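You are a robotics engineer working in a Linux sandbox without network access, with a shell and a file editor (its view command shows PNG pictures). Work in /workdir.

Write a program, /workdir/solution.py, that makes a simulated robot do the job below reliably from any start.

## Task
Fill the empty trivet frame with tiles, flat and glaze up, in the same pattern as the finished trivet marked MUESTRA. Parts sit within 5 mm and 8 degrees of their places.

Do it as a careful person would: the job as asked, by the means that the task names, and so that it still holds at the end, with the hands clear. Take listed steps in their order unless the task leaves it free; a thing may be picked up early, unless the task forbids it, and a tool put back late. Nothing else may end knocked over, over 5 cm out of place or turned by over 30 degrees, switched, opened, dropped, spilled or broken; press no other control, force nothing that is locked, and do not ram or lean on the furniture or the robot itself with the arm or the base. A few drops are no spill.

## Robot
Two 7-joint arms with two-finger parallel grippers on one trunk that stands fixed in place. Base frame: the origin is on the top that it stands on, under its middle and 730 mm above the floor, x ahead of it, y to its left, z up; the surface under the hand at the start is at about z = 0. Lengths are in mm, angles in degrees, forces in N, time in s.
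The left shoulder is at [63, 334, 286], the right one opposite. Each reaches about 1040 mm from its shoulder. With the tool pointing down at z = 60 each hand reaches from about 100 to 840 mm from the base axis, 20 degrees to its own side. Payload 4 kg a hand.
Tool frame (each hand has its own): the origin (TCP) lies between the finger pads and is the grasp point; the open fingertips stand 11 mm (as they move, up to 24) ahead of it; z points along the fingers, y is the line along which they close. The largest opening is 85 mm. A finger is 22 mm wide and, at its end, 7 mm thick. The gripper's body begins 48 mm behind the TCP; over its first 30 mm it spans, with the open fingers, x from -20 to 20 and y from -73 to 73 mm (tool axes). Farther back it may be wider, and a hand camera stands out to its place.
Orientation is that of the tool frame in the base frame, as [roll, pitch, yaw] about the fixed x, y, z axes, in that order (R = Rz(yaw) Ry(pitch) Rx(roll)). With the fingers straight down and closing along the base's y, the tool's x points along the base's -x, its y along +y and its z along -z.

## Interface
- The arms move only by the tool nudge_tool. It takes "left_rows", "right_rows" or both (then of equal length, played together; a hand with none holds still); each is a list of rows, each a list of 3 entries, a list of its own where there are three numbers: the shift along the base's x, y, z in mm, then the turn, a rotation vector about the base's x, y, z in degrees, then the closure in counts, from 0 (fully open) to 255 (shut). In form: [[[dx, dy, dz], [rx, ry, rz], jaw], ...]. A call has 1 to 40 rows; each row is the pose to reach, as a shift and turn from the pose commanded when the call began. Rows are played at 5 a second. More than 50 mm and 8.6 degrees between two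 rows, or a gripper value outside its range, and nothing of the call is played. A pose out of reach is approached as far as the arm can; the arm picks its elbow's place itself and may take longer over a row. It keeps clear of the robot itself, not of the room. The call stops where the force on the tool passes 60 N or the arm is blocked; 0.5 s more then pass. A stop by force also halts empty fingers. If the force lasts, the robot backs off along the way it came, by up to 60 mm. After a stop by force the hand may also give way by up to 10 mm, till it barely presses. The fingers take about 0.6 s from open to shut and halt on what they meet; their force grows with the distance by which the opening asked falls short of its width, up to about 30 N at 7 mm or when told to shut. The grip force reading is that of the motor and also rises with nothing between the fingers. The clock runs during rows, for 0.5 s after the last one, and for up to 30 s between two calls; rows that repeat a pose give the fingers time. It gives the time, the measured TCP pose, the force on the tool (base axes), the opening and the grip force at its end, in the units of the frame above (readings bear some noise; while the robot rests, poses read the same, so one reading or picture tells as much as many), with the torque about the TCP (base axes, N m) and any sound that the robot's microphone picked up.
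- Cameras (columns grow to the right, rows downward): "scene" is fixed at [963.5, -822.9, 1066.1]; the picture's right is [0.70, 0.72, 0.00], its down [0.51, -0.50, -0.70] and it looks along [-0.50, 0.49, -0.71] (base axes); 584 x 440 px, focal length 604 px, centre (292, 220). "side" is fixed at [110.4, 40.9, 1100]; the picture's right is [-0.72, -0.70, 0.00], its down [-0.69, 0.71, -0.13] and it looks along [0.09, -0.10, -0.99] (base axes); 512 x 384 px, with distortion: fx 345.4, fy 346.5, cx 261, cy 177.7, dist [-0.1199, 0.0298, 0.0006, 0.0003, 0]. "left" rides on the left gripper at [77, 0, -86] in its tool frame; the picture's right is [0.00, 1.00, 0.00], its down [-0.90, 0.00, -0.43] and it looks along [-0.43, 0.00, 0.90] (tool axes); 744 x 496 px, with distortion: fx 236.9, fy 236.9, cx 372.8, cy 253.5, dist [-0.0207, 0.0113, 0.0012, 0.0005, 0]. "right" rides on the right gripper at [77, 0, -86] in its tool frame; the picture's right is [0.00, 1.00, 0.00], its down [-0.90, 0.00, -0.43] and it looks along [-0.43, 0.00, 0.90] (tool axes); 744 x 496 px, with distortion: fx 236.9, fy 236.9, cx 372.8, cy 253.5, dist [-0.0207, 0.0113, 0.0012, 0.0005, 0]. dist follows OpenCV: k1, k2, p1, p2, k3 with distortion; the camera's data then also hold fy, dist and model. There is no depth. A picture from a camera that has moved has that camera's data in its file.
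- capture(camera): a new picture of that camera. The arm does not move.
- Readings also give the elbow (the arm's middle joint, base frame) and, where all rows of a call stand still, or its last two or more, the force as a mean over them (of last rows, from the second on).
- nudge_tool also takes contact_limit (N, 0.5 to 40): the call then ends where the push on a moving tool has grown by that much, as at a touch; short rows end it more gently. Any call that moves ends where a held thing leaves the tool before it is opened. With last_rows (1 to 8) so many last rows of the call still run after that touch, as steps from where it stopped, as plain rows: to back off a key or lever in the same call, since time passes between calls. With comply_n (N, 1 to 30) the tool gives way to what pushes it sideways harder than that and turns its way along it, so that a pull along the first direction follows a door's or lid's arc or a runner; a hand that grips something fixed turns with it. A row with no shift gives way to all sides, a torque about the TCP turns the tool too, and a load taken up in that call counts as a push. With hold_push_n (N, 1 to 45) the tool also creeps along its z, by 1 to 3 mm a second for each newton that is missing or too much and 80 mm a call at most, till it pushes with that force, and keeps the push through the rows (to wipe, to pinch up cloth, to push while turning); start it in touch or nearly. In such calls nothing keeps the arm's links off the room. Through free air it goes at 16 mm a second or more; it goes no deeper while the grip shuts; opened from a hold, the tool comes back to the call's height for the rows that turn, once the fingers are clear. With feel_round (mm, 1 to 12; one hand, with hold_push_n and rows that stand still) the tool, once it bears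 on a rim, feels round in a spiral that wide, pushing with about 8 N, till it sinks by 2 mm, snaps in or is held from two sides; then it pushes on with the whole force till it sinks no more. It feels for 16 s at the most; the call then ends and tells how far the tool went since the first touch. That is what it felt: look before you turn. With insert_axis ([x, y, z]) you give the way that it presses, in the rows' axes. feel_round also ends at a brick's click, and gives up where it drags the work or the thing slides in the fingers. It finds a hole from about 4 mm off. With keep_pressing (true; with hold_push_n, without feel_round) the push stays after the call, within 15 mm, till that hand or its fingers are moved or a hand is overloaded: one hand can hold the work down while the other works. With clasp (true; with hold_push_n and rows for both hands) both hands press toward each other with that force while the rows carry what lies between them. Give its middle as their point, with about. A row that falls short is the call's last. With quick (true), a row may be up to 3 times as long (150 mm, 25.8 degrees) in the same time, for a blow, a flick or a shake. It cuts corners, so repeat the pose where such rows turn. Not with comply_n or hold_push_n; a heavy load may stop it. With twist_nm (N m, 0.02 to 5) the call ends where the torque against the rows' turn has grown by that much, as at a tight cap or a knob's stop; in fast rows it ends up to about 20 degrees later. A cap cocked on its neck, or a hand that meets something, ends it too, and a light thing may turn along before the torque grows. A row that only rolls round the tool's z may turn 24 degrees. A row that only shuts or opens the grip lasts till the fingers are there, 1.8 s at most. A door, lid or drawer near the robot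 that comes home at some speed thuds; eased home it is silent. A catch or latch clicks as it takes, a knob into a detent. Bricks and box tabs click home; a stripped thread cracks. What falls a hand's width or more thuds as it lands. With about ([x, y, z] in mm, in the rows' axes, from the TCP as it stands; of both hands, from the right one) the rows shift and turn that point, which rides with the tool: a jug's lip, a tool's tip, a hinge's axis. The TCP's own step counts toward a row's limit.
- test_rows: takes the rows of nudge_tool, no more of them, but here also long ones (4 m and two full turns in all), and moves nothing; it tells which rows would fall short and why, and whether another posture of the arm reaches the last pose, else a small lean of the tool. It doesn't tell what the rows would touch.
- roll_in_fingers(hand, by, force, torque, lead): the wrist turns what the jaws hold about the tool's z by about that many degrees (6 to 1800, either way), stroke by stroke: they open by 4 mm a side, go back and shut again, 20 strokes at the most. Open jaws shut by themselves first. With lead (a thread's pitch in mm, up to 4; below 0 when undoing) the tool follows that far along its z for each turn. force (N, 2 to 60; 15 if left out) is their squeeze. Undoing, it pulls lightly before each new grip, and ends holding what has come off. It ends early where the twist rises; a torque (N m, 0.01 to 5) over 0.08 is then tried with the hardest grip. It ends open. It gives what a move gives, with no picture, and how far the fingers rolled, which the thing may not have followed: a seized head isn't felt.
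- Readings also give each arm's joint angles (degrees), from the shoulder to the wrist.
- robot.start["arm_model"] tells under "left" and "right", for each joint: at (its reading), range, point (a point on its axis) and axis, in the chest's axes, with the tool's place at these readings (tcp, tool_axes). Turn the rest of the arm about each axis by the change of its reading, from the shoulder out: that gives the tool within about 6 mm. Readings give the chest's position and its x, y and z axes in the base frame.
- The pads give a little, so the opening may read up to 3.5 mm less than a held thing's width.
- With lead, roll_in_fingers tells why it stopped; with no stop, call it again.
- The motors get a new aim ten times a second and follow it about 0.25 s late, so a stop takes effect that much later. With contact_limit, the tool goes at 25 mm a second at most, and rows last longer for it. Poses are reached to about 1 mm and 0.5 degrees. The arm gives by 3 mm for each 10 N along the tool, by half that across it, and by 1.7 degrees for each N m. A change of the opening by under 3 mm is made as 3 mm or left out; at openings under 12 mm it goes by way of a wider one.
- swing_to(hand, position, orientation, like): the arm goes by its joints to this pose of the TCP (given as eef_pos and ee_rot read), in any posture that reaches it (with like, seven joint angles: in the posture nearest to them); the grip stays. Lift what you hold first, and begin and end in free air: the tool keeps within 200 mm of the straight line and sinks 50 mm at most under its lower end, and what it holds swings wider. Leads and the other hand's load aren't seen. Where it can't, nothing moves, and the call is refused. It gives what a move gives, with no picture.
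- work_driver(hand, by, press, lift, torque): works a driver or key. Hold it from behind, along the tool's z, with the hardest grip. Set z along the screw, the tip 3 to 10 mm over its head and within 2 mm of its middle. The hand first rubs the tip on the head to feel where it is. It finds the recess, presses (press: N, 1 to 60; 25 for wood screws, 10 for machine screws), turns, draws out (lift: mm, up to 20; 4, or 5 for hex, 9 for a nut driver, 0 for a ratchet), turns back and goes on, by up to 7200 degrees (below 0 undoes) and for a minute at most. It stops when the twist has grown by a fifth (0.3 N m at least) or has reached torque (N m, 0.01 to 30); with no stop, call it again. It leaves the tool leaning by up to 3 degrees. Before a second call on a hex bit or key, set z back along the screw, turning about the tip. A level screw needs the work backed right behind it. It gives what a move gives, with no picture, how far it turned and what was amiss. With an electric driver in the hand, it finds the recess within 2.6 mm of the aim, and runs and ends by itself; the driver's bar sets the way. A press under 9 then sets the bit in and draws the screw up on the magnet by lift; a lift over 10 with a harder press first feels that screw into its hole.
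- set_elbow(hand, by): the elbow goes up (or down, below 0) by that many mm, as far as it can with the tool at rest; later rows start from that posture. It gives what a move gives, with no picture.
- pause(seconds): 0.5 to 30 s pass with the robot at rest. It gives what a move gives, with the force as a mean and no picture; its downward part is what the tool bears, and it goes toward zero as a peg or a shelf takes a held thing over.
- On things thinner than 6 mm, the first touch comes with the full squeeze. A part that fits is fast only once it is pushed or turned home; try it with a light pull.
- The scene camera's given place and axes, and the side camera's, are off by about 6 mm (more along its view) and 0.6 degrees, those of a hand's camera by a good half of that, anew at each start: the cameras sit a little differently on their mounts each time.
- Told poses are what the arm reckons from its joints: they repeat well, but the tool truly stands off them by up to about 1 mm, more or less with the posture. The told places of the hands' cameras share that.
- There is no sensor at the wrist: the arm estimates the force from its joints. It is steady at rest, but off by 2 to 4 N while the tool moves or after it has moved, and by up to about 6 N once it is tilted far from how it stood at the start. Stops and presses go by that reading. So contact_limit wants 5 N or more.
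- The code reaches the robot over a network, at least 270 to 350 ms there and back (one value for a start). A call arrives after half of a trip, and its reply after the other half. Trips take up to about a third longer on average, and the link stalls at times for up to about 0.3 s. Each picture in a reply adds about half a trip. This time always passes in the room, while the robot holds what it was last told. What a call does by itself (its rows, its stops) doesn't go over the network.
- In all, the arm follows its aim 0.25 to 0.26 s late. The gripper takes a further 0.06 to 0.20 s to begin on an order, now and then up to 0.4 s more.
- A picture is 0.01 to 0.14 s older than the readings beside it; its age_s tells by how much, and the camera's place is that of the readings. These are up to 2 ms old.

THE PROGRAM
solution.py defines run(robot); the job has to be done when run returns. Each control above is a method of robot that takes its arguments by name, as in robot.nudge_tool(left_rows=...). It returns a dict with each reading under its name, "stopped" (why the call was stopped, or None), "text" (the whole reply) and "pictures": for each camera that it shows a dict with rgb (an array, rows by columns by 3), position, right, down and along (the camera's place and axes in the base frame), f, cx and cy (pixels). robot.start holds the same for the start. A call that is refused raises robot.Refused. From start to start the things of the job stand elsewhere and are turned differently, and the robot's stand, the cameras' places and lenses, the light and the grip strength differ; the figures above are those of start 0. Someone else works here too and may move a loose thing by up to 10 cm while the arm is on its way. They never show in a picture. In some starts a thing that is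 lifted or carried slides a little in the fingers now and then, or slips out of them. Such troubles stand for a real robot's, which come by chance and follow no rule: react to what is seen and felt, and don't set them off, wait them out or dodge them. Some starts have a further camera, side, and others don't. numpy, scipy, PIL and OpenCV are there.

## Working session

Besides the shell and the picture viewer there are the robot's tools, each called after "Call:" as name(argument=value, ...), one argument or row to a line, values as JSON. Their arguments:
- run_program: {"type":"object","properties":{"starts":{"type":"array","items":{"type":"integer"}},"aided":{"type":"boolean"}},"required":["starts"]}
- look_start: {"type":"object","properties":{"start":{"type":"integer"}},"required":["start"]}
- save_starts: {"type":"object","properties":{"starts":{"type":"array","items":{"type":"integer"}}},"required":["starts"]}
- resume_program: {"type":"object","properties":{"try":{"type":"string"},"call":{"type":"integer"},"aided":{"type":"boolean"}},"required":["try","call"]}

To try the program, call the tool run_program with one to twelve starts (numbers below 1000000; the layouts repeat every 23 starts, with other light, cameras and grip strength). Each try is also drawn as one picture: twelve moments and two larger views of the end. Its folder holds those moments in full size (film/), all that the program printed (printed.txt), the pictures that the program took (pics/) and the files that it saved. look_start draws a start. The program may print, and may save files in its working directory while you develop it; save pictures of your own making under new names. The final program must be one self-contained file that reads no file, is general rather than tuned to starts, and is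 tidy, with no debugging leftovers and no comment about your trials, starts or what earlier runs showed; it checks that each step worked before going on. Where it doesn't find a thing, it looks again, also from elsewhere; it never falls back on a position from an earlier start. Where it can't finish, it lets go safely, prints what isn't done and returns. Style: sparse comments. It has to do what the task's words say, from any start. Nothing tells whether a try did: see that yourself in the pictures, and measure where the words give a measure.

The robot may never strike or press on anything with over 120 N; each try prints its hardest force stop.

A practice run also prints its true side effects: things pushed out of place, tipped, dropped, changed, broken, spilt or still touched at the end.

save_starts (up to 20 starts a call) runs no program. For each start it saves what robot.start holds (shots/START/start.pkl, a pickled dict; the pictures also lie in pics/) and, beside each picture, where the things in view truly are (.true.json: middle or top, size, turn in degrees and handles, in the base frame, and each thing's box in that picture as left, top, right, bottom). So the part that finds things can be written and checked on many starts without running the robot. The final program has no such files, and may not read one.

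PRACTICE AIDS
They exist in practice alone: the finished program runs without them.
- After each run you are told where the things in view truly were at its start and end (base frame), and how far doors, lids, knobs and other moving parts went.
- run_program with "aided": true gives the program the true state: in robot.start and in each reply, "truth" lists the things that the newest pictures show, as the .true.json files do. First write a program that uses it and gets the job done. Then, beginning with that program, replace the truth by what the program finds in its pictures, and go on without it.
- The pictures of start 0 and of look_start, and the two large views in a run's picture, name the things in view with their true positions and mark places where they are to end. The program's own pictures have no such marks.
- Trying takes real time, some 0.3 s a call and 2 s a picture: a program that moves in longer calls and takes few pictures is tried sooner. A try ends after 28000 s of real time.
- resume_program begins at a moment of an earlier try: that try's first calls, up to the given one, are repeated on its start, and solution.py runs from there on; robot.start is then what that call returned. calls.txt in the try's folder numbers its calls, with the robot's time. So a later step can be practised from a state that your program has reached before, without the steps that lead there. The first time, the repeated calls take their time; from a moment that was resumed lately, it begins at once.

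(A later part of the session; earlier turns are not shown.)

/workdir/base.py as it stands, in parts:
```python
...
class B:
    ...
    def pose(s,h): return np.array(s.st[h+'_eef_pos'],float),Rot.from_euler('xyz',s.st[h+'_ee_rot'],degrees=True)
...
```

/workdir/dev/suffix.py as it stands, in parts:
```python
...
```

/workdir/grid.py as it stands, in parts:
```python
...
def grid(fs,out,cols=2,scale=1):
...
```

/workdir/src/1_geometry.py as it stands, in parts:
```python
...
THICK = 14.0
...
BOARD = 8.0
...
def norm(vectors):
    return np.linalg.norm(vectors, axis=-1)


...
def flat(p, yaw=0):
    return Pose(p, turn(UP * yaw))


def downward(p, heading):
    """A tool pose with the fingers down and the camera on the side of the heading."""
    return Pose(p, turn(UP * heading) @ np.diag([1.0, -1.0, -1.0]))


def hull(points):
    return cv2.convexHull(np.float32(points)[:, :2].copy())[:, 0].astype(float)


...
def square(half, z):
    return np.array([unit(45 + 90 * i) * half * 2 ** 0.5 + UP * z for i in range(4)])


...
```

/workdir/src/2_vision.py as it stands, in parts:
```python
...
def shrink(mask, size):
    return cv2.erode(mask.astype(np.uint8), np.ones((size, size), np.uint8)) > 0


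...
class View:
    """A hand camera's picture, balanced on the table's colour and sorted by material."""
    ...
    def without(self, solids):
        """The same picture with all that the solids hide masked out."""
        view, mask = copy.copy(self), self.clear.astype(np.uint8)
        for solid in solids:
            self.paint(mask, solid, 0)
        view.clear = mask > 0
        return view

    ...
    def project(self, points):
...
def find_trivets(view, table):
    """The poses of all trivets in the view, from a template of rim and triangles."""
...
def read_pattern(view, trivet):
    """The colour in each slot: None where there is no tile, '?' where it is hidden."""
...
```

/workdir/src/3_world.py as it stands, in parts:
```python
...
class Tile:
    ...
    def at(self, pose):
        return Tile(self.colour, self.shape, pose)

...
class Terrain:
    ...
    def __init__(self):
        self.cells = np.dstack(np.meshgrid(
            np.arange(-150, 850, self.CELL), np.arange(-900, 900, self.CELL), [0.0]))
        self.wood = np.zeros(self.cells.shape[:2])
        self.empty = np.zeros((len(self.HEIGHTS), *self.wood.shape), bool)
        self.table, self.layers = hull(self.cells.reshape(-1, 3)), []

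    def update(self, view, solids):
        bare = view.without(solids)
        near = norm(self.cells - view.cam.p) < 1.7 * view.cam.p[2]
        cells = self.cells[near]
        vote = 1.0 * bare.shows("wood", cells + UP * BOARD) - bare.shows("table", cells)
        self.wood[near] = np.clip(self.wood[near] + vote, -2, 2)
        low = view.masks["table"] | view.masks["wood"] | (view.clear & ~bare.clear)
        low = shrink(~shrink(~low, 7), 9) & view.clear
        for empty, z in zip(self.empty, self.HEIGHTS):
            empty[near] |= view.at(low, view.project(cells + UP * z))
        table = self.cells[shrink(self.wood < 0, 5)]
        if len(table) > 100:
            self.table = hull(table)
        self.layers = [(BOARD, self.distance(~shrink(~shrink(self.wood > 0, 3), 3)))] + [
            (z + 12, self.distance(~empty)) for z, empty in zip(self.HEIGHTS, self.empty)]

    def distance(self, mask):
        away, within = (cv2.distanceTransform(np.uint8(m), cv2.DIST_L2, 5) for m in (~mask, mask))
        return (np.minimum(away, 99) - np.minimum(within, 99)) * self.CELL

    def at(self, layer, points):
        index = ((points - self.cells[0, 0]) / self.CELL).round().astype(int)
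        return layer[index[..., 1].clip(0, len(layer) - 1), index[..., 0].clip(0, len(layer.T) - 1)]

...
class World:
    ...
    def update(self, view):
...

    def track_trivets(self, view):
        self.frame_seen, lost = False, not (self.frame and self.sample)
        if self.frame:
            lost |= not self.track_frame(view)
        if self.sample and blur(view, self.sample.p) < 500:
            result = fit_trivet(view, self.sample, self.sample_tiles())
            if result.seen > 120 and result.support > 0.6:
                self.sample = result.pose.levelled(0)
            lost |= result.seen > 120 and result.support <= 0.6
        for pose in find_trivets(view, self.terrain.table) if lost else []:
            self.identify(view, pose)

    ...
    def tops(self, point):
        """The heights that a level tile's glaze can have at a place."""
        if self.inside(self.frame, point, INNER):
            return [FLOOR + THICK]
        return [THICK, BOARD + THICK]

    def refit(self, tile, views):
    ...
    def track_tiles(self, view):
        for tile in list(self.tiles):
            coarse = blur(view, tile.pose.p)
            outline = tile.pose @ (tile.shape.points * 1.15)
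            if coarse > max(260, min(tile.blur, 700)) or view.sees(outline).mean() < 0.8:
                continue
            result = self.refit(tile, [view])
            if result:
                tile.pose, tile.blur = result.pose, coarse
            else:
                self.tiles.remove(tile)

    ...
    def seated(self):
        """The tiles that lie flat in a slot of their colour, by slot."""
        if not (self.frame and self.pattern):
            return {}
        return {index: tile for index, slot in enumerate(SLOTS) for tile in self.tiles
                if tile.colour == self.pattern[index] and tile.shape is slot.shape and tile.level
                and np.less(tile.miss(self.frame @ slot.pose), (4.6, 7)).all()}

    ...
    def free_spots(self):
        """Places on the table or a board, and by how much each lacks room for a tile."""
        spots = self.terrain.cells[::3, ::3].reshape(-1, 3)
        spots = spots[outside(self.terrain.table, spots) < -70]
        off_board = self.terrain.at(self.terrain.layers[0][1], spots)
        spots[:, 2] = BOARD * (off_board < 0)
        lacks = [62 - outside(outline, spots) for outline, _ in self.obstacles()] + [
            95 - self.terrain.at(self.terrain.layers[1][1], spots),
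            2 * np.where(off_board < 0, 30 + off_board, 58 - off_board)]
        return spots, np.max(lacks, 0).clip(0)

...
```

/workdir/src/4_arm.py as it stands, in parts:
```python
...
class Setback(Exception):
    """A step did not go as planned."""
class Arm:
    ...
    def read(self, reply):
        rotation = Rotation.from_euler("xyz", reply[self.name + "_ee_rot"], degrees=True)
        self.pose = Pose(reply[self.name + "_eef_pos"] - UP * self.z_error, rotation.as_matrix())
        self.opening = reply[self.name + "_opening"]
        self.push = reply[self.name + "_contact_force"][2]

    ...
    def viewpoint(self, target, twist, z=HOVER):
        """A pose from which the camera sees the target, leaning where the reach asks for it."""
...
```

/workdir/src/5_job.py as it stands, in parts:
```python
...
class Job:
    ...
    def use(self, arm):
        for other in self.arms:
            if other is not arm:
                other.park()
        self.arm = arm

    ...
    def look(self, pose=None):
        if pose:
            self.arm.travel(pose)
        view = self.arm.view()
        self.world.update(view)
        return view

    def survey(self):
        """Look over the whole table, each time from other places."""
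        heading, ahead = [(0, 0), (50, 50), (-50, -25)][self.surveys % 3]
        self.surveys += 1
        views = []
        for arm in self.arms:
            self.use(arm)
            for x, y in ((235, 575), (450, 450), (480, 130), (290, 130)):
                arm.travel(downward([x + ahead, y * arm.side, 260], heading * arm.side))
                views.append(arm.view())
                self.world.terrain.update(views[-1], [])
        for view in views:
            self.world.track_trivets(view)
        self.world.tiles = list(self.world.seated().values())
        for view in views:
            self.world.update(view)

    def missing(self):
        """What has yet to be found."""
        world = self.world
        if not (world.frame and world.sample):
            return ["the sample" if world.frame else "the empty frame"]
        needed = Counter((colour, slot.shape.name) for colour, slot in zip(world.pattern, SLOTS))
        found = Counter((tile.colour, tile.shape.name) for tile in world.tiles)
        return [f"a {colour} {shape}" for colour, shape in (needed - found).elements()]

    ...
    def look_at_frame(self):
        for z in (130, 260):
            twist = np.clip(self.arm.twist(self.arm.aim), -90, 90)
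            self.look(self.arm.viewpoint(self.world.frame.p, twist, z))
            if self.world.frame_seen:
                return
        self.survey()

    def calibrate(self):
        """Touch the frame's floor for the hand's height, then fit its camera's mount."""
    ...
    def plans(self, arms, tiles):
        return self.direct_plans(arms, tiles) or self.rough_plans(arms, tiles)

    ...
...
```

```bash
                and norm(tile.pose.p - place) < 25 and tile.shown_by(views[0])]
        if not near:
            world.tiles = [tile for tile in world.tiles if tile is not plan.tile]
            raise Setback(f"a {plan.tile.colour} tile is no longer where it was seen")
        tile = min(near, key=lambda tile: norm(tile.pose.p - place))
        if not tile.level:
            arm.travel(arm.viewpoint(place, twist - np.copysign(75, twist)))
            result = world.refit(tile, views + [arm.view()])
            tile.pose = result.pose if result else tile.pose
        return tile

    def take(self, plan):
        arm, tile, grip = self.arm, plan.tile, plan.grip
        goal = tile.pose @ grip_pose(grip)
        self.failures.append((arm, goal))
        above = goal.moved(tile.pose.R[:, 2] * 20)
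        arm.travel(above.moved(UP * (HOVER - 15 - above.p[2])), opening=grip.spread)
        if arm.follow([above, goal], 25, touch=12) and norm(arm.pose.p - goal.p) > 2:
            raise Setback("the fingers met something on their way down")
        arm.settle(goal, 0.7)
        arm.grip(0)
        if abs(arm.opening - grip.width) > (4.5 if plan.aim is None else 2):
            arm.grip(grip.spread)
            raise Setback("the fingers did not close on the tile's flanks")
        self.world.tiles.remove(tile)
        arm.held = tile.at(arm.pose.inv() @ tile.pose)
        if plan.aim:
            self.measure_hold(arm.view(), (3, 3, 0.01, 0.01, 0.01, 3))

    def measure_hold(self, view, slack):
        arm = self.arm
        edges = tile_edges(arm.held.shape, arm.held.colour)
        result = fit(edges, arm.held.pose, [view.within(view.tool)], slack, (12, 5, 2))
        if result.support > 0.7:
            arm.held = arm.held.at(result.pose)
        return result

    def look_while_holding(self):
        """Update the world and the hold. Tells how far the tile has moved in the fingers."""
        arm = self.arm
        view, before = arm.view(), arm.held.solid
        result = self.measure_hold(view, (3, 1, 0.01, 0.01, 0.01, 1))
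        if result.cost > 0.25 or norm(arm.held.solid - before).max() > 0.9:
            result = self.measure_hold(view, (6, 1, 3, 2, 15, 2))
        self.world.update(view.without([arm.pose @ arm.held.solid]))
        return norm(arm.held.solid - before).max() if result.support > 0.7 else np.inf

    def carry(self, goal):
        """Carry the held tile to a tool pose, low, and over as few things as may be."""
        arm = self.arm
        outline = np.vstack([arm.held.solid, arm.held.pose @ arm.held.shape.points[::3]])

        def heights(bow):
            poses = arm.arc(arm.aim, goal, bow)
            return self.world.height_under(np.array([pose @ outline for pose in poses])).max(1)

        bow = min(range(-120, 81, 40),
                  key=lambda bow: heights(bow).max() + heights(bow).mean() + abs(bow + 20) / 20)
        hang = -(arm.held.solid @ arm.aim.R.T)[:, 2].min()
        z = max(np.clip(heights(bow).max(), FLOOR + THICK, 85) + hang + 8, goal.p[2])
        arm.rise(z)
        ends = [pose.moved(UP * (z - pose.p[2])) for pose in (arm.aim, goal)]
        arm.follow(arm.arc(*ends, bow) + [goal], 120)

    def release(self):
        """Let go of the held tile, note where it should lie, and lift the hand."""
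        arm = self.arm
        tile, arm.held = arm.held.at(arm.pose @ arm.held.pose), None
        top = min(self.world.tops(tile.pose.p), key=lambda z: abs(z - tile.pose.p[2]))
        self.world.tiles.append(tile.at(tile.pose.levelled(top)))
        arm.grip(arm.opening + 5)
        arm.rise(HOVER - 20)
        self.look(arm.viewpoint(tile.pose.p, np.clip(arm.twist(arm.aim), -100, 100)))

    def lay_aside(self):
        """Lay the held tile flat on a free spot from which it can reach a slot."""
        arm, world = self.arm, self.world
        arm.rise(arm.pose.p[2] + FLOOR + THICK + 8 - (arm.pose @ arm.held.solid)[:, 2].min())
        self.look_while_holding()
        spots, lack = world.free_spots()
        cost = lack * 15 + norm(spots - arm.pose.p) + 0.3 * norm(spots - world.frame.p)
        slots = [world.frame @ slot.aim.p for index, slot in enumerate(SLOTS)
                 if self.suits(arm.held, index) and index not in world.seated()]
        takers = [other for other in self.arms if any(map(other.reaches_upright, slots))]
        cost += 1000 * np.all([other.spare_reach(spots + UP * (WRIST + 32)) < 25
                               for other in takers or self.arms], 0)
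        for spot in spots[np.argsort(cost)[:400:2]]:
            goals = [flat(spot + UP * THICK, yaw) @ arm.held.pose.inv() for yaw in range(0, 360, 20)]
            goals = [goal for goal in goals if arm.reaches(goal) and abs(arm.twist(goal)) < 110
                     and world.room(goal @ HAND_POINTS).min() > 5]
            goals.sort(key=lambda goal: abs(arm.twist(goal) - arm.twist(arm.aim)))
            if goals and arm.can_follow(arm.arc(arm.aim, goals[0])):
                self.carry(goals[0].moved(UP * 24))
                self.look_while_holding()
                if world.height_under(arm.pose @ arm.held.solid).max() > BOARD:
                    raise Setback("the spot for a tile is no longer free")
                break
        self.put_down()

    def put_down(self):
        arm, world = self.arm, self.world
        points = arm.pose @ np.vstack([arm.held.solid, finger_points(arm.opening)])
        ground = BOARD * (world.terrain.at(world.terrain.layers[0][1], points[:8].mean(0)) < 0)
        arm.follow([arm.aim.moved(UP * (ground + 0.5 - points[:, 2].min()))], 15, touch=9)
        self.release()

    def insert(self, plan):
        """Lower the held tile into its slot, and try again a little aside where it catches."""
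        arm, world = self.arm, self.world
        over = UP * (THICK + 6)

        def tool(pose):
            return world.frame @ pose @ arm.held.pose.inv()

        self.carry(tool(plan.aim.moved(over)))
        for aside in ([0, 0, 0], [0, 0, 0], [0, 1, 0], [0, -1, 0], [2, 0, 0], [-2, 0, 0]):
            if self.look_while_holding() > 1.2:
                raise Setback("the tile has slid in the fingers")
            if not world.frame_seen:
                raise Setback("the frame is no longer where it was seen")
            entry, play = world.entry(plan.index, plan.aim, 2.5)
            if play < 0.2:
                raise Setback("a slot is too narrow")
            entry = entry @ Pose(aside)
            self.glide(tool(entry.moved(UP * (THICK + 2))))
            arm.settle(tool(entry.moved(UP * (THICK + 2))))
            fingers = tool(entry) @ finger_points(arm.opening, arm.opening + 5)
            lift = next((lift for lift in np.arange(1, 10, 0.2)
                         if world.room(fingers + UP * lift).min() > 0.7), None)
            if lift is None:
                raise Setback("the fingers have no room at a slot")
            goal = tool(entry.moved(UP * lift))
            self.glide(goal)
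            if arm.pose.p[2] < goal.p[2] + 1.2 and self.look_while_holding() < 1.2:
                if lift < 3 and SLOTS[plan.index].stage < 2:
                    home = world.entry(plan.index, plan.aim, 0.2)[0]
                    self.glide(tool(home.moved(UP * (lift - 0.7))))
                return self.release()
            arm.follow([arm.aim.moved(UP * (tool(entry.moved(over)).p[2] - arm.aim.p[2]))], 40)
        raise Setback("the tile catches at its slot")

    def glide(self, goal):
        """A short, slow, guarded move that allows for the arm's present error."""
        arm = self.arm
        error = np.clip(arm.aim.p - arm.pose.p, -1, 1)
        spin = np.clip(rotvec(arm.aim.R @ arm.pose.R.T), -0.5, 0.5)
        arm.follow([goal.moved(error, spin)], 6, touch=9)

    # The whole

    def step(self):
        """Move one tile."""
        wanted = [tile for tile in self.world.loose()
                  if any(self.suits(tile, index) for index in self.due())]
        plans = self.plans(self.arms, self.strays()) or self.plans(self.arms, wanted)
        if not plans:
            return self.survey()
        self.use(plans[0].arm)
        arm, tile = self.arm, self.inspect(plans[0])
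        if tile not in self.world.loose():
            return
        for plan in self.plans([arm], [tile])[:12]:
            poses = [arm.aim, tile.pose @ grip_pose(plan.grip)]
            if plan.aim:
                poses.append(self.world.frame @ plan.aim @ grip_pose(plan.grip))
            if arm.can_follow([pose for ends in zip(poses, poses[1:]) for pose in arm.arc(*ends)]):
                self.take(plan)
                return self.insert(plan) if plan.aim else self.lay_aside()
            self.failures.append((arm, poses[1]))
        self.failures.append((arm, plans[0].tile.pose @ grip_pose(plans[0].grip)))

    def recover(self):
        if self.arm.held:
            self.lay_aside()
        self.look_around(self.arm.pose.p)

    def work(self):
        for arm in self.arms:
            arm.park()
        upset = False
        for _ in range(ROUNDS):
            try:
                fresh = [arm for arm in self.arms[::-1] if not arm.calibrated]
                if upset:
                    self.recover()
                    upset = False
                elif self.missing() and self.surveys < 8:
                    self.survey()
                elif not (self.world.frame and self.world.sample):
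                    return
                elif fresh:
                    self.use(fresh[0])
                    self.calibrate()
                elif self.due():
                    self.step()
                else:
                    self.look_at_frame()
                    if not self.due():
                        return
            except (Setback, self.robot.Refused) as setback:
                print(f"Trying again: {setback}")
                upset = True

    def finish(self):
        if self.arm.held:
            self.put_down()
        self.arm.park()
        empty = len(SLOTS) - len(self.world.seated())
        if empty:
            print(f"Not done: {empty} of the {len(SLOTS)} places lack a seated tile.",
                  *[f"Not found: {thing}." for thing in self.missing()])
        else:
            print("Done: all tiles lie flat in the sample's pattern.")


def run(robot):
    job = Job(robot)
    job.work()
    job.finish()
EOF
cat > dev/suffix.py <<'EOF'
# ---------------------------------------------------------------- DEV
import pickle, time, traceback
np.set_printoptions(precision=1, suppress=True, linewidth=200)
LOG = open("dev.txt", "w"); VIEWS = []; CLOCK = [0, 0]
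def log(*a): print(f"[{CLOCK[0]:.0f} c{CLOCK[1]}]", *a, file=LOG, flush=True)
def P(p): return f"{p.p} y{p.yaw:.1f} t{tipping(p.R[:, 2] * np.sign(p.R[2, 2]))[:2]}"
class Spy:
    def __init__(s, r): s.r = r; s.start = r.start; s.Refused = r.Refused
    def __getattr__(s, n):
        def f(**k):
            CLOCK[1] += 1
            try: o = getattr(s.r, n)(**k)
            except s.Refused as e: log("REFUSED", n, e); raise
            CLOCK[0] = o.get("t", CLOCK[0]); s.last = o
            if n == "test_rows" and "short" in o["text"]: log("TEST", o["text"][:260])
            if n == "swing_to": log("swing", o[k["hand"] + "_joint angles"], o["stopped"])
            if "sound" in o or "heard" in o.get("text", ""): log("SOUND", o["text"][-150:].replace("\n", "|"))
            return o
        return f
def hook(cls, name, after=None, before=None):
    old = getattr(cls, name)
    def new(self, *a, **k):
        if before: before(self, *a, **k)
        try: r = old(self, *a, **k)
        except Setback as e:
            if not getattr(e, "seen", 0): e.seen = 1; log("SETBACK", name, e)
            raise
        if after: after(self, r, *a, **k)
        return r
    setattr(cls, name, new)
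hook(Arm, "play", lambda s, r, poses, **k: log("  play", s.name[0], len(poses), poses[-1].p, "e", s.pose.p - poses[-1].p, rotvec(s.pose.R @ poses[-1].R.T), "F", s.push, "op", s.opening, "J3/7", s.robot.last[s.name + "_joint angles"][2::4], r or ""))
def _v(s, v): VIEWS.append(dict(call=CLOCK[1], hand=s.name, tool=(s.pose.p, s.pose.R), mount=(s.mount.p, s.mount.R), opening=s.opening, held=s.held and (s.held.colour, s.held.pose.p, s.held.pose.R), frame=JOB.world.frame and (JOB.world.frame.p, JOB.world.frame.R), sample=JOB.world.sample and (JOB.world.sample.p, JOB.world.sample.R), pattern=JOB.world.pattern, tiles=[(t.colour, t.shape.name, t.pose.p, t.pose.R, t.blur) for t in JOB.world.tiles]))
hook(Arm, "view", _v)
def _b(s, v): s._old = {t: t.pose for t in s.tiles}
def _a(s, r, v):
    log("  view", len(VIEWS) - 1, "frame", s.frame_seen and P(s.frame), "n", len(s.tiles), "seated", len(s.seated()), *[f"-{t.colour}{t.pose.p}" for t in s._old if t not in s.tiles], *[f"+{t.colour}{P(t.pose)}" for t in s.tiles if t not in s._old], *[f"~{t.colour}{P(t.pose)}" for t in s.tiles if t in s._old and norm(t.pose.p - s._old[t].p) > 5])
hook(World, "update", _a, _b)
hook(World, "entry", lambda s, r, i, aim, w: log("  entry", w, r[0].p - SLOTS[i].pose.p, round(r[0].yaw - aim.yaw, 1), "play %.2f" % r[1]))
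hook(Job, "survey", lambda s, r: log("SURVEY", s.missing(), s.world.pattern and "".join(c[0] for c in s.world.pattern), s.world.sample and P(s.world.sample)))
hook(Job, "calibrate", lambda s, r: log("CALIB", s.arm.name, "z %.2f" % s.arm.z_error, s.arm.mount.p, Rotation.from_matrix(s.arm.mount.R).as_euler("xyz", degrees=True).round(2).tolist()))
hook(Job, "take", None, lambda s, p: log("TAKE", p.arm.name, p.tile.colour, P(p.tile.pose), np.array(p.grip), "slot", p.index, "cost %.1f" % p.cost))
hook(Job, "measure_hold", lambda s, r, v, sl: log("  hold", "free" if sl[2] > 1 else "", r.pose.p.round(2).tolist(), P(r.pose).split("]", 1)[1], r.seen, "%.2f %.2f" % (r.support, r.cost)))
def seats(w): return " ".join(f"{i}:{(SLOTS[i].aim.inv() @ w.frame.inv() @ t.pose).p[:2]}{wrap(t.pose.yaw - (w.frame @ SLOTS[i].pose).yaw, t.shape.period):+.1f}" for i, t in w.seated().items())
hook(Job, "release", lambda s, r: log("RELEASED", seats(s.world)))
for n in ("inspect", "insert", "lay_aside", "step", "recover"): hook(Job, n)
def run(robot):
    global JOB
    JOB = job = Job(Spy(robot)); t0 = time.process_time()
    try:
        job.work(); job.finish()
    except Exception: traceback.print_exc(); log(traceback.format_exc()); print(traceback.format_exc()[-700:])
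    w = job.world
    if w.frame and w.seated(): print("t", CLOCK, "cpu %.0f" % (time.process_time() - t0), "worst", np.max([t.miss(w.frame @ SLOTS[i].pose) for i, t in w.seated().items()], 0))
    pickle.dump(VIEWS, open("views.pkl", "wb"))
EOF
cat > build.sh <<'EOF'
#!/bin/bash
# build.sh [dev [extra files]]
cd /workdir
python3 - "$@" <<'PY'
import sys,glob
parts=[open(f).read().rstrip()+"\n" for f in sorted(glob.glob('src/*.py'))]
if len(sys.argv)>1: parts+=[open(f).read() for f in ['dev/suffix.py']+sys.argv[2:]]
open('solution.py','w').write("\n\n".join(parts))
PY
python3 -m py_compile solution.py && wc -l solution.py
EOF
chmod +x build.sh && ./build.sh dev
```

```text
1441 solution.py
```

```bash
cd /workdir && wc -l src/* && cat > dev/t5.py <<'EOF'
import glob,pickle,time,sys
exec("".join(open(f).read() for f in sorted(glob.glob('src/*.py'))))
sys.path.insert(0,'.'); from grid import grid
np.set_printoptions(precision=1,suppress=True,linewidth=170)
def P(p): return f'{p.p} y{p.yaw:.1f} t{p.tilt:.0f}'
class R: start=pickle.load(open('shots/15/start.pkl','rb'))
job=Job(R); w=job.world
L=pickle.load(open('runs/005_start15/log.pkl','rb')); vs=[]
t=time.time()
for _,c,o in L[:6]:
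    a=job.arms[c=='left']; a.read(o); vs.append(View(o['pictures'][c],a.pose,a.opening,a.mount)); w.terrain.update(vs[-1],[])
print(time.time()-t)
for v in vs: w.track_trivets(v)
print(time.time()-t, P(w.frame), w.sample and P(w.sample), w.pattern)
if not w.sample:
    for v in vs:
        for p in find_trivets(v,w.terrain.table): print(P(p),read_pattern(v,p))
    w.sample=flat([480,-240,0],0); w.pattern=['blue','green','yellow']*4
for v in vs: w.update(v)
print(time.time()-t,job.missing())
for k in w.tiles: print(k.colour,k.shape.name,P(k.pose),int(k.blur))
for k in w.tiles:
    if k.colour=='black': continue
    job.due=lambda:[i for i in range(12) if w.pattern[i]==k.colour]
    t=time.time(); ps=job.plans(job.arms,[k]); p=ps[0]; print(k.colour,k.pose.p,len(ps),p.arm.name,round(p.cost,1),np.array(p.grip),p.index,round(time.time()-t,2))
s,l=w.free_spots(); print((l==0).sum())
T=w.terrain
im=np.zeros(T.wood.shape+(3,),np.uint8); im[T.wood<0]=(150,200,150); im[T.layers[0][1]<0]=(60,90,140)
for p in s[l==0]: im[int((p[1]+900)/5),int((p[0]+150)/5)]=(255,255,255)
h=np.uint8((~T.empty).sum(0)*40); grid([im,cv2.applyColorMap(h,cv2.COLORMAP_JET)],'v/a.png',2,2.5)
EOF
python3 dev/t5.py
```

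```text
  216 src/1_geometry.py
  318 src/2_vision.py
  264 src/3_world.py
  167 src/4_arm.py
  412 src/5_job.py
 1377 total
0.4596734046936035
2.3357083797454834 [ 233.6 -244.2    0. ] y-8.1 t0 None None
[ 228.4 -243.8    0. ] y-8.6 t0 [None, None, None, None, None, None, None, None, None, None, None, None]
[ 234.2 -246.4    0. ] y-8.0 t0 [None, None, None, None, None, None, None, None, None, None, None, None]
[ 232.3 -244.7    0. ] y-7.9 t0 [None, None, None, None, None, None, None, None, None, None, None, None]
5.705935478210449 []
yellow diamond [ 207.1 -438.1   22. ] y97.0 t0 377
yellow diamond [ 277.3 -571.    22. ] y-102.2 t0 327
green diamond [ 427.3 -388.6   22. ] y-99.9 t0 462
green diamond [ 466.5 -633.9   21.1] y143.4 t16 347
blue square [ 384.3 -520.7   22. ] y-178.0 t0 336
blue square [ 203.8 -586.2   22. ] y-8.5 t0 358
black diamond [ 278.5 -437.    14. ] y-96.4 t0 347
green diamond [452.8 131.2  14. ] y-176.0 t0 329
green diamond [217.2 -23.8  22. ] y-112.5 t0 434
blue square [235.  122.2  14. ] y-33.2 t0 392
blue square [378.1  50.6  22. ] y-3.7 t0 326
yellow diamond [295.3 -52.4  22. ] y-95.8 t0 396
yellow diamond [370.4 -95.2  22. ] y-94.9 t0 347
black diamond [440.2 -46.8  14. ] y-95.9 t0 393
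yellow [ 207.1 -438.1   22. ] 29 right 2.1 [202.5  29.9  43.9   6.5   0.   12.    0. ] None 0.29
yellow [ 277.3 -571.    22. ] 64 right 0.6 [22.5 29.9 43.9  6.5  0.   0.   0. ] None 0.38
green [ 427.3 -388.6   22. ] 130 right 1.0 [157.5  29.9  43.9   6.5   0.    0.    0. ] None 0.59
green [ 466.5 -633.9   21.1] 45 right 1.4 [202.5  29.9  43.9   6.5   0.    0.    0. ] None 0.38
blue [ 384.3 -520.7   22. ] 18 right 5.1 [135.   42.8  54.8   4.8   0.    0.    0. ] 0 0.09
blue [ 203.8 -586.2   22. ] 18 right 5.7 [-45.   42.8  54.8   4.8   0.    0.    0. ] 0 0.06Traceback (most recent call last):
  File "/workdir/dev/t5.py", line 25, in <module>
    t=time.time(); ps=job.plans(job.arms,[k]); p=ps[0]; print(k.colour,k.pose.p,len(ps),p.arm.name,round(p.cost,1),np.array(p.grip),p.index,round(time.time()-t,2))
                                                 ~~^^^
IndexError: list index out of range
```

```bash
cd /workdir && python3 - <<'EOF'
w=open('src/3_world.py').read()
w=w.replace('''        self.table, self.layers = hull(self.cells.reshape(-1, 3)), []

    def update(self, view, solids):
        bare = view.without(solids)
        near = norm(self.cells - view.cam.p) < 1.7 * view.cam.p[2]
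        cells = self.cells[near]
''','''        self.table = hull(square(50, 0))
        self.off_board, self.layers = np.zeros(self.wood.shape), []

    def under(self, view):
        return norm(self.cells - view.cam.p) < 1.7 * view.cam.p[2]

    def extend_table(self, view):
        cells = self.cells[self.under(view)]
        bare = view.at(shrink(view.masks["table"], 9), view.project(cells))
        self.table = hull(np.vstack([self.table, cells[bare, :2]]))

    def update(self, view, solids):
        bare, near = view.without(solids), self.under(view)
        cells = self.cells[near]
''')
a=w.index("        table = self.cells[shrink(self.wood < 0, 5)]"); b=w.index("    def distance(self, mask)")
w=w[:a]+'''        board = ~shrink(~shrink(self.wood > 0, 3), 3)
        self.off_board = self.distance(self.distance(board) < self.distance(self.wood < 0))
        self.layers = [(z + 12, self.distance(~empty)) for z, empty in zip(self.HEIGHTS, self.empty)]
        self.layers.append((BOARD, self.off_board))

'''+w[b:]
w=w.replace('''    def track_trivets(self, view):
''','''    def track_trivets(self, view):
        self.terrain.extend_table(view)
''')
w=w.replace('''        return [THICK, BOARD + THICK]
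''','''        off_board = self.terrain.at(self.terrain.off_board, point)
        return [BOARD + THICK] if off_board < -10 else [THICK, BOARD + THICK]
''')
w=w.replace("self.terrain.layers[0][1]","self.terrain.off_board").replace("self.terrain.layers[1][1]","self.terrain.layers[0][1]")
open('src/3_world.py','w').write(w)
j=open('src/5_job.py').read()
j=j.replace("world.terrain.layers[0][1]","world.terrain.off_board")
j=j.replace('''                self.world.terrain.update(views[-1], [])
        for view in views:
            self.world.track_trivets(view)
        self.world.tiles = list(self.world.seated().values())
        for view in views:
            self.world.update(view)
''','''                self.world.track_trivets(views[-1])
        self.world.tiles = list(self.world.seated().values())
        for view in views:
            self.world.update(view)
        for view in views:
            self.world.track_tiles(view)
''')
open('src/5_job.py','w').write(j)
w=open('src/3_world.py').read()
w=w.replace("min(tile.blur, 700))","min(tile.blur + 20, 700))")
open('src/3_world.py','w').write(w)
t=open('dev/t5.py').read()
t=t.replace("; w.terrain.update(vs[-1],[])","").replace("for v in vs: w.update(v)\n","for v in vs: w.update(v)\nfor v in vs: w.track_tiles(v)\n").replace("; p=ps[0]; print(","\n    if not ps: print(k.colour,k.pose.p,'NONE'); continue\n    p=ps[0]; print(")
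open('dev/t5.py','w').write(t)
EOF
python3 dev/t5.py | tail -28
```

```text
5.150412559509277 []
yellow diamond [ 207.1 -438.1   22. ] y97.0 t0 377
yellow diamond [ 277.3 -571.    22. ] y-102.2 t0 328
green diamond [ 431. -389.   22.] y-100.4 t0 464
green diamond [ 466.6 -634.    20.8] y143.4 t16 349
blue square [ 384.3 -520.7   22. ] y-178.0 t0 336
blue square [ 203.8 -586.2   22. ] y-8.5 t0 358
black diamond [ 279.7 -438.3   22. ] y-96.3 t0 339
green diamond [452.8 131.2  14. ] y-176.0 t0 338
green diamond [217.2 -23.8  22. ] y-112.5 t0 434
blue square [235.  122.2  14. ] y-33.2 t0 399
blue square [378.1  50.6  22. ] y-3.7 t0 325
yellow diamond [295.3 -52.4  22. ] y-95.8 t0 395
yellow diamond [370.4 -95.2  22. ] y-94.9 t0 346
black diamond [439.6 -48.1  17.7] y-96.3 t5 394
yellow [ 207.1 -438.1   22. ] 27 right 2.1 [202.5  29.9  43.9   6.5   0.   12.    0. ] None 0.26
yellow [ 277.3 -571.    22. ] 64 right 0.6 [22.5 29.9 43.9  6.5  0.   0.   0. ] None 0.33
green [ 431. -389.   22.] 112 right 1.0 [157.5  29.9  43.9   6.5   0.    0.    0. ] None 0.52
green [ 466.6 -634.    20.8] 46 right 1.3 [202.5  29.9  43.9   6.5   0.    0.    0. ] None 0.31
blue [ 384.3 -520.7   22. ] 18 right 5.1 [135.   42.8  54.8   4.8   0.    0.    0. ] 0 0.05
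blue [ 203.8 -586.2   22. ] 18 right 5.7 [-45.   42.8  54.8   4.8   0.    0.    0. ] 0 0.05
green [452.8 131.2  14. ] NONE
green [217.2 -23.8  22. ] 32 right 2.1 [157.5  29.9  43.9   6.5   0.   12.    0. ] None 0.59
blue [235.  122.2  14. ] 60 right 8.4 [135.   42.8  54.8   4.8   0.    0.    0. ] 0 0.1
blue [378.1  50.6  22. ] 90 right 4.7 [45.  42.8 54.8  4.8  0.   0.   0. ] 0 0.15
yellow [295.3 -52.4  22. ] 36 left 4.8 [22.5 29.9 41.9  4.8  0.   0.   0. ] 2 0.07
yellow [370.4 -95.2  22. ] 36 left 4.8 [22.5 29.9 41.9  4.8  0.   0.   0. ] 2 0.07
140
```

View /workdir/v/a.png

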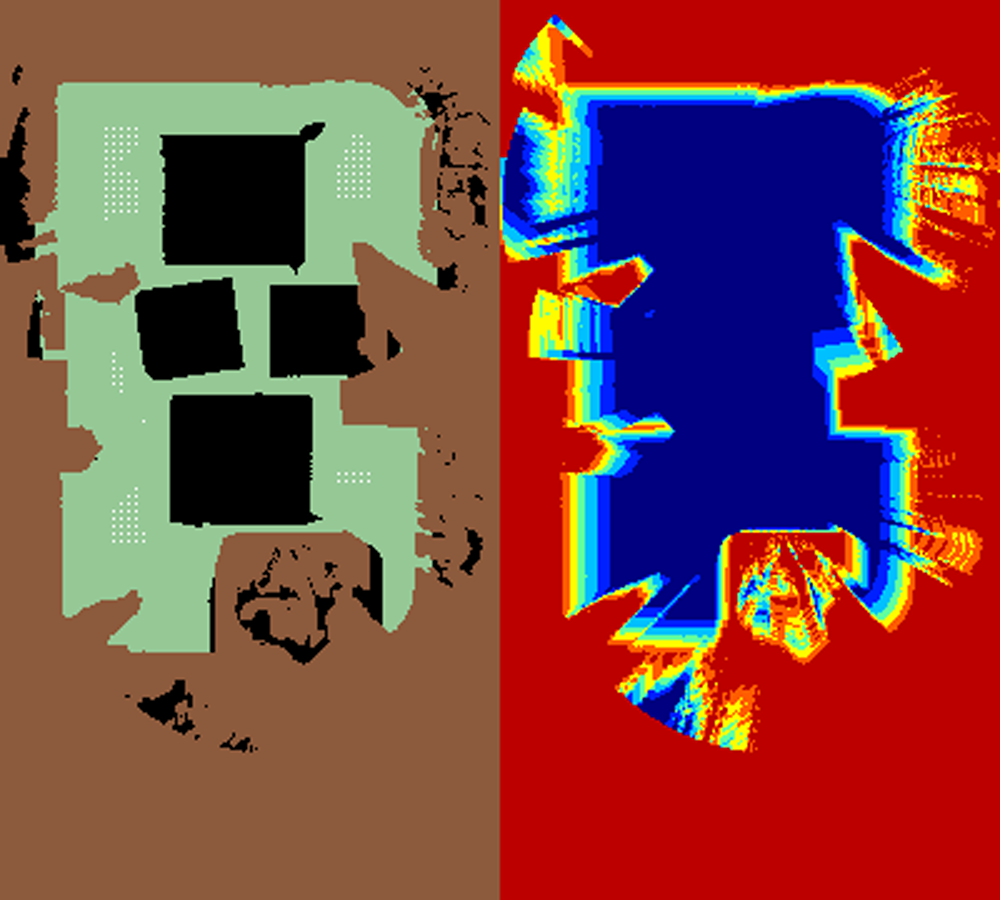

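```bash
cd /workdir && python3 - <<'EOF'
j=open('src/5_job.py').read()
a=j.index("        views = []\n        for arm in self.arms:"); b=j.index("    def missing(self)")
j=j[:a]+'''        views = []
        for arm in self.arms:
            self.use(arm)
            for x, y in ((480, 130), (290, 130), (450, 420), (235, 575)):
                pose = downward([x + ahead, y * arm.side, 260], heading * arm.side)
                views.append((arm, self.look(pose)))
                if self.world.frame_seen and not arm.calibrated:
                    self.calibrate()
        self.world.tiles = list(self.world.seated().values())
        for arm, view in views:
            view.cam = view.tool @ arm.mount
            self.world.update(view)

'''+j[b:]
j=j.replace('''            if self.world.frame_seen:
                return
        self.survey()
''','''            if self.world.frame_seen:
                return
        self.world.frame = None
        raise Setback("the frame is no longer where it was seen")
''')
j=j.replace('''                fresh = [arm for arm in self.arms[::-1] if not arm.calibrated]
''','''                fresh = [arm for arm in self.arms if not arm.calibrated]
''')
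j=j.replace('''        if not plans:
            return self.survey()
''','''        if not plans:
            for tile in wanted:
                self.use(min(self.arms, key=lambda arm: norm(arm.shoulder - tile.pose.p)))
                self.look(self.arm.viewpoint(tile.pose.p, 0, 140))
            raise Setback("no tile for the next places can be taken")
''')
open('src/5_job.py','w').write(j)
EOF
./build.sh dev
```

```text
1454 solution.py
```

Call:
run_program(
  starts=[23],
)

```text
start 23: the program ran to its end; ended at 898 s after 526 calls; force stops 0; side effects: none; picture: runs/006_start23/film.png
truly, at the start (base frame, mm): empty trivet frame middle [252.0, -96.0, 9.0], turned -92.0 degrees; green diamond tile middle [203.0, 79.0, 15.0], turned -86.0 degrees; yellow diamond tile middle [338.0, -257.0, 15.0], turned 75.0 degrees; green diamond tile middle [425.0, -307.0, 15.0], turned -22.0 degrees; yellow diamond tile middle [347.0, 90.0, 15.0], turned -90.0 degrees; green diamond tile middle [340.0, 170.0, 15.0], turned -171.0 degrees; yellow diamond tile middle [207.0, -287.0, 15.0], turned -83.0 degrees; green diamond tile middle [422.0, -496.0, 11.0], turned -164.0 degrees; yellow diamond tile middle [275.0, 85.0, 15.0], turned -92.0 degrees; blue square tile middle [226.0, 163.0, 15.0], turned 124.0 degrees; blue square tile middle [363.0, 236.0, 15.0], turned 71.0 degrees; blue square tile middle [180.0, -421.0, 15.0], turned 32.0 degrees; blue square tile middle [351.0, -408.0, 15.0], turned -6.0 degrees; finished trivet middle [517.0, -113.0, 28.0], turned -93.0 degrees; cut tile board middle [315.0, -355.0, 4.0], turned -90.0 degrees; black diamond tile middle [419.0, 96.0, 15.0], turned -93.0 degrees
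truly, at the end (base frame, mm): empty trivet frame middle [252.0, -96.0, 9.0], turned -92.0 degrees; green diamond tile middle [213.0, -111.0, 17.0], turned -159.0 degrees; yellow diamond tile middle [234.0, -133.0, 17.0], turned 67.0 degrees; green diamond tile middle [292.0, -82.0, 17.0], turned 21.0 degrees; yellow diamond tile middle [215.0, -78.0, 17.0], turned -23.0 degrees; green diamond tile middle [237.0, -57.0, 17.0], turned -69.0 degrees; yellow diamond tile middle [289.0, -114.0, 17.0], turned -25.0 degrees; green diamond tile middle [266.0, -136.0, 17.0], turned 111.0 degrees; yellow diamond tile middle [269.0, -59.0, 17.0], turned -113.0 degrees; blue square tile middle [200.0, -40.0, 17.0], turned 88.0 degrees; blue square tile middle [197.0, -149.0, 17.0], turned -2.0 degrees; blue square tile middle [308.0, -44.0, 17.0], turned 88.0 degrees; blue square tile middle [304.0, -151.0, 17.0], turned -1.0 degrees; orange t-shirt middle [427.0, 458.0, 37.0], its own corners (two of the hem, then the upper outer ends) [[359.0, 456.0, 8.0], [415.0, 460.0, 8.0], [459.0, 363.0, 7.0], [372.0, 535.0, 7.0]], the middle of its top edge [530.0, 447.0, 8.0], 21% lying open; small wash basket middle [430.0, 448.0, 33.0], turned -90.0 degrees; cut tile board middle [315.0, -352.0, 4.0], turned -89.0 degrees
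Trying again: the fingers did not close on the tile's flanks
Trying again: no tile for the next places can be taken
Trying again: no tile for the next places can be taken
Trying again: no tile for the next places can be taken
Trying again: the tile has slid in the fingers
Trying again: no tile for the next places can be taken
Trying again: no tile for the next places can be taken
Trying again: no tile for the next places can be taken
Trying again: no tile for the next places can be taken
Trying again: no tile for the next places can be taken
Trying again: no tile for the next places can be taken
Trying again: no tile for the next places can be taken
Trying again: no tile for the next places can be taken
Trying again: no tile for the next places can be taken
Trying again: no tile for the next places can be taken
Trying again: no tile for the next places can be taken
Trying again: no tile for the next places can be taken
Trying again: no tile for the next places can be taken
Trying again: no tile for the next places can be taken
Trying again: no tile for the next places can be taken
Trying again: no tile for the next places can be taken
Trying again: no tile for the next places can be taken
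Trying again: no tile for the next places can be taken
Trying again: no tile for the next places can be taken
Trying again: no tile for the next places can be taken
Trying again: no tile for the next places can be taken
Trying again: no tile for the next places can be taken
Not done: 1 of the 12 places lack a seated tile.
t [898.1, 526] cpu 104 worst [2.1 0.9]
```

```bash
cd /workdir && grep -v "  play\|  view\|  hold\|  entry" runs/006_start23/dev.txt | cut -c1-260 | head -70
```

```text
[8 c1] swing [-41.3, 1.5, 14.3, 112.2, -0.4, 66.5, 0.9] None
[17 c2] swing [-42.9, 1.3, 12.7, 112.4, -0.4, 66.2, 0.7] None
[59 c28] CALIB right z 0.00 [ 82.6   1.4 -90.9] [-25.32, 0.25, 89.9]
[71 c33] swing [-61.9, 2.0, -6.8, 111.8, 0.2, 66.2, -0.2] None
[86 c41] SURVEY [] bgybgybgybgy [ 514.5 -111.9    0. ] y-3.0 t[-0.  0.]
[126 c63] CALIB left z 0.00 [ 79.4  -3.3 -88.5] [-25.47, -0.3, 90.03]
[130 c66] TAKE left blue [363.1 236.7  22. ] y-154.4 t[-0.  0.] [135.   42.8  54.8   4.8   0.    0.    0. ] slot 6 cost 3.4
[160 c83] RELEASED 6:[-0.2  0.3]+0.1
[170 c85] swing [-46.6, 1.5, 8.9, 112.2, -0.3, 66.3, 0.4] None
[187 c94] swing [-57.8, 1.8, -2.6, 112.1, 0.0, 66.0, 0.1] None
[200 c102] SURVEY [] bgybgybgybgy [ 515.2 -112.7    0. ] y-3.0 t[-0.  0.]
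[203 c103] swing [-48.4, 1.4, 7.1, 112.5, -0.3, 66.0, 0.8] None
[210 c107] TAKE right blue [224.6 162.5  22. ] y-10.3 t[-0.  0.] [135.   42.8  54.8   4.8   0.    0.    0. ] slot 3 cost 4.5
[240 c125] RELEASED 3:[-0.7 -0.7]-0.3 6:[-0.2  0.3]+0.1
[245 c128] TAKE right blue [ 350.5 -408.3   22. ] y39.7 t[-0.  0.] [-45.   42.8  54.8   4.8   0.    0.    0. ] slot 9 cost 4.8
[273 c145] RELEASED 3:[-0.7 -0.7]-0.3 6:[-0.2  0.3]+0.1 9:[-0.3 -0.2]+0.2
[277 c148] TAKE right blue [ 180.4 -421.1   22. ] y-12.6 t[-0.  0.] [-45.   42.8  56.8   6.5   0.   24.    0. ] slot None cost 4.0
[298 c162] RELEASED 3:[-0.7 -0.7]-0.3 6:[-0.2  0.3]+0.1 9:[-0.3 -0.2]+0.2
[300 c165] TAKE right blue [ 314.5 -419.8   22. ] y0.2 t[-0.  0.] [-45.   42.8  54.8   4.8   0.    0.    0. ] slot 0 cost 5.6
[332 c183] RELEASED 0:[0. 0.]+0.2 3:[-0.7 -0.7]-0.3 6:[-0.2  0.3]+0.1 9:[-0.1 -0.5]+0.2
[336 c186] TAKE right green [ 424.6 -307.5   22. ] y158.4 t[-0.  0.] [202.5  29.9  41.9   4.8  -5.    0.    0. ] slot 1 cost 4.2
[366 c204] RELEASED 0:[ 0.1 -0.1]-0.1 1:[ 0.1 -0. ]+0.6 3:[-0.7 -0.7]-0.3 6:[-0.2  0.3]+0.1 9:[ 0.1 -0.6]+0.3
[371 c207] TAKE right green [203.2  78.9  22. ] y-85.2 t[-0.  0.] [202.5  29.9  41.9   4.8   5.    0.    0. ] slot 7 cost 4.5
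[400 c225] RELEASED 0:[ 0.3 -0.3]-0.0 1:[ 0.4 -0.1]+0.7 3:[-0.4 -0.6]-0.3 6:[0.2 0.5]+0.0 7:[-0.1  0.5]+0.2 9:[ 0.1 -0.2]+0.1
[404 c228] TAKE right green [339.4 169.7  22. ] y9.1 t[-0.  0.] [22.5 29.9 41.9  4.8 -5.   0.   0. ] slot 4 cost 5.9
[436 c246] RELEASED 0:[ 0.4 -0.4]-0.0 1:[ 0.4 -0.2]+0.5 3:[-0.6 -0.7]-0.3 4:[-0.2 -0.1]-0.1 6:[0.2 0.5]+0.0 7:[-0.3  0.7]+0.4 9:[ 0.1 -0.2]+0.1
[445 c251] TAKE right green [ 422.3 -498.7   20.2] y-163.3 t[25.7  1.5] [157.5  29.9  36.9   4.5   0.    0.    0. ] slot None cost 2.3
[454 c255] SETBACK take the fingers did not close on the tile's flanks
[463 c261] TEST right hand would fall short: row 16, 17, 18, 19, 20 (row 16: joint 6, 7 at its end (1 is at the shoulder); short by 4.0 mm and 26.0 degrees; another posture of the arm reaches the last pose)
[463 c262] TEST right hand would fall short: row 16, 17, 18, 19, 20 (row 16: joint 6, 7 at its end (1 is at the shoulder); short by 4.0 mm and 26.0 degrees; another posture of the arm reaches the last pose)
[463 c263] TAKE right green [ 426.2 -472.    22. ] y179.6 t[-0.  0.] [202.5  29.9  41.9   4.8  -5.    0.    0. ] slot 10 cost 7.4
[497 c281] RELEASED 0:[ 0.4 -0.4]-0.0 1:[ 0.5 -0. ]+0.4 3:[-0.6 -0.7]-0.3 4:[-0.2 -0.1]-0.1 6:[0.2 0.3]+0.0 7:[-0.4  0.4]+0.5 9:[-0.  -0.2]+0.1 10:[ 0.4 -0.1]+0.1
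[502 c284] TAKE right yellow [274.9  84.7  22. ] y-91.7 t[-0.  0.] [157.5  29.9  41.9   4.8   0.    0.    0. ] slot 2 cost 3.6
[528 c301] RELEASED 0:[ 0.1 -0.5]+0.0 1:[-0.  -0.4]+0.4 2:[-0.3 -0.1]+1.2 3:[-0.2 -0.2]-0.5 4:[-0.1  0.3]-0.2 6:[0.2 0.3]+0.0 7:[-0.4  0.4]+0.5 9:[-0.  -0.2]+0.1 10:[ 0.4 -0.1]+0.1
[531 c304] TAKE right yellow [ 336.3 -254.3   22. ] y-103.6 t[-0.  0.] [157.5  29.9  41.9   4.8   0.    0.    0. ] slot 8 cost 4.1
[556 c319] RELEASED 0:[ 0.2 -0.3]-0.1 1:[ 0.3 -0.1]+0.6 2:[-0.2 -0.1]+1.0 3:[-0.3 -0.5]-0.1 4:[ 0.1 -0. ]+0.1 6:[0.3 0.2]+0.0 8:[ 0.1 -0.2]+1.3 9:[-0.  -0.2]+0.3 10:[ 0.4 -0.1]+0.4
[559 c321] SETBACK step no tile for the next places can be taken
[569 c327] SETBACK step no tile for the next places can be taken
[575 c331] SETBACK step no tile for the next places can be taken
[581 c336] TAKE right yellow [346.5  90.3  22. ] y-89.9 t[-0.  0.] [157.5  29.9  41.9   4.8   0.    0.    0. ] slot 5 cost 5.2
[605 c351] RELEASED 0:[ 0.3 -0.3]+0.1 1:[ 0.4 -0.1]+0.8 2:[-0.3 -0.3]+1.3 3:[-0.6 -0.7]-0.2 4:[-0.1 -0.2]+0.1 5:[ 0.  -0.4]+1.4 6:[0.4 0.9]-0.3 7:[-0.3  0.8]+0.7 8:[-0.5 -0. ]+0.2 9:[-0.2 -0.1]+0.3 10:[ 0.6 -0.1]+0.4
[612 c353] swing [-48.4, 1.3, 7.1, 112.5, -0.2, 65.9, 0.5] None
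[619 c356] TAKE left yellow [ 206.5 -286.3   22. ] y-82.5 t[-0.  0.] [-22.5  29.9  41.9   4.8   0.    0.    0. ] slot 11 cost 4.3
[634 c365] SETBACK insert the tile has slid in the fingers
[650 c376] RELEASED 0:[ 0.3 -0.2]-0.0 1:[ 0.4 -0.1]+0.8 2:[-0.2 -0.1]+1.5 3:[-0.6 -0.7]-0.2 4:[0.3 0.1]+0.3 5:[ 0.  -0.4]+1.4 6:[0.4 0.9]-0.3 7:[-0.3  0.8]+0.7 8:[-0.5 -0. ]+0.2 9:[-0.1 -0.1]+0.2 10:[ 0.6 -0.1]+0.4
[654 c381] TAKE left yellow [271.2  60.8  22. ] y-21.8 t[-0.  0.] [-22.5  29.9  41.9   4.8   0.    0.    0. ] slot 11 cost 4.8
[681 c398] RELEASED 0:[0.6 0.2]-0.1 1:[0.6 0.1]+0.7 2:[-0.5  0.1]+0.7 3:[-0.6 -0.7]-0.2 4:[ 0.4 -0.2]+0.5 5:[ 0.  -0.4]+1.4 6:[0.4 0.9]-0.3 7:[-0.3  0.8]+0.7 8:[-0.2 -0.4]+1.1 9:[-0.1 -0.1]+0.1 10:[ 0.2 -0.2]+0.3
[691 c400] swing [-44.2, 1.5, 11.2, 112.4, -0.3, 66.2, 0.3] None
[696 c402] SETBACK step no tile for the next places can be taken
[707 c408] SETBACK step no tile for the next places can be taken
[718 c414] SETBACK step no tile for the next places can be taken
[732 c422] SETBACK step no tile for the next places can be taken
[742 c428] SETBACK step no tile for the next places can be taken
[756 c436] SETBACK step no tile for the next places can be taken
[765 c442] SETBACK step no tile for the next places can be taken
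[775 c448] SETBACK step no tile for the next places can be taken
[788 c456] SETBACK step no tile for the next places can be taken
[797 c462] SETBACK step no tile for the next places can be taken
[807 c468] SETBACK step no tile for the next places can be taken
[821 c476] SETBACK step no tile for the next places can be taken
[832 c482] SETBACK step no tile for the next places can be taken
[838 c486] SETBACK step no tile for the next places can be taken
[843 c490] SETBACK step no tile for the next places can be taken
[849 c494] SETBACK step no tile for the next places can be taken
[858 c500] SETBACK step no tile for the next places can be taken
[864 c504] SETBACK step no tile for the next places can be taken
[869 c508] SETBACK step no tile for the next places can be taken
[875 c512] SETBACK step no tile for the next places can be taken
[883 c518] SETBACK step no tile for the next places can be taken
[890 c522] SETBACK step no tile for the next places can be taken
```

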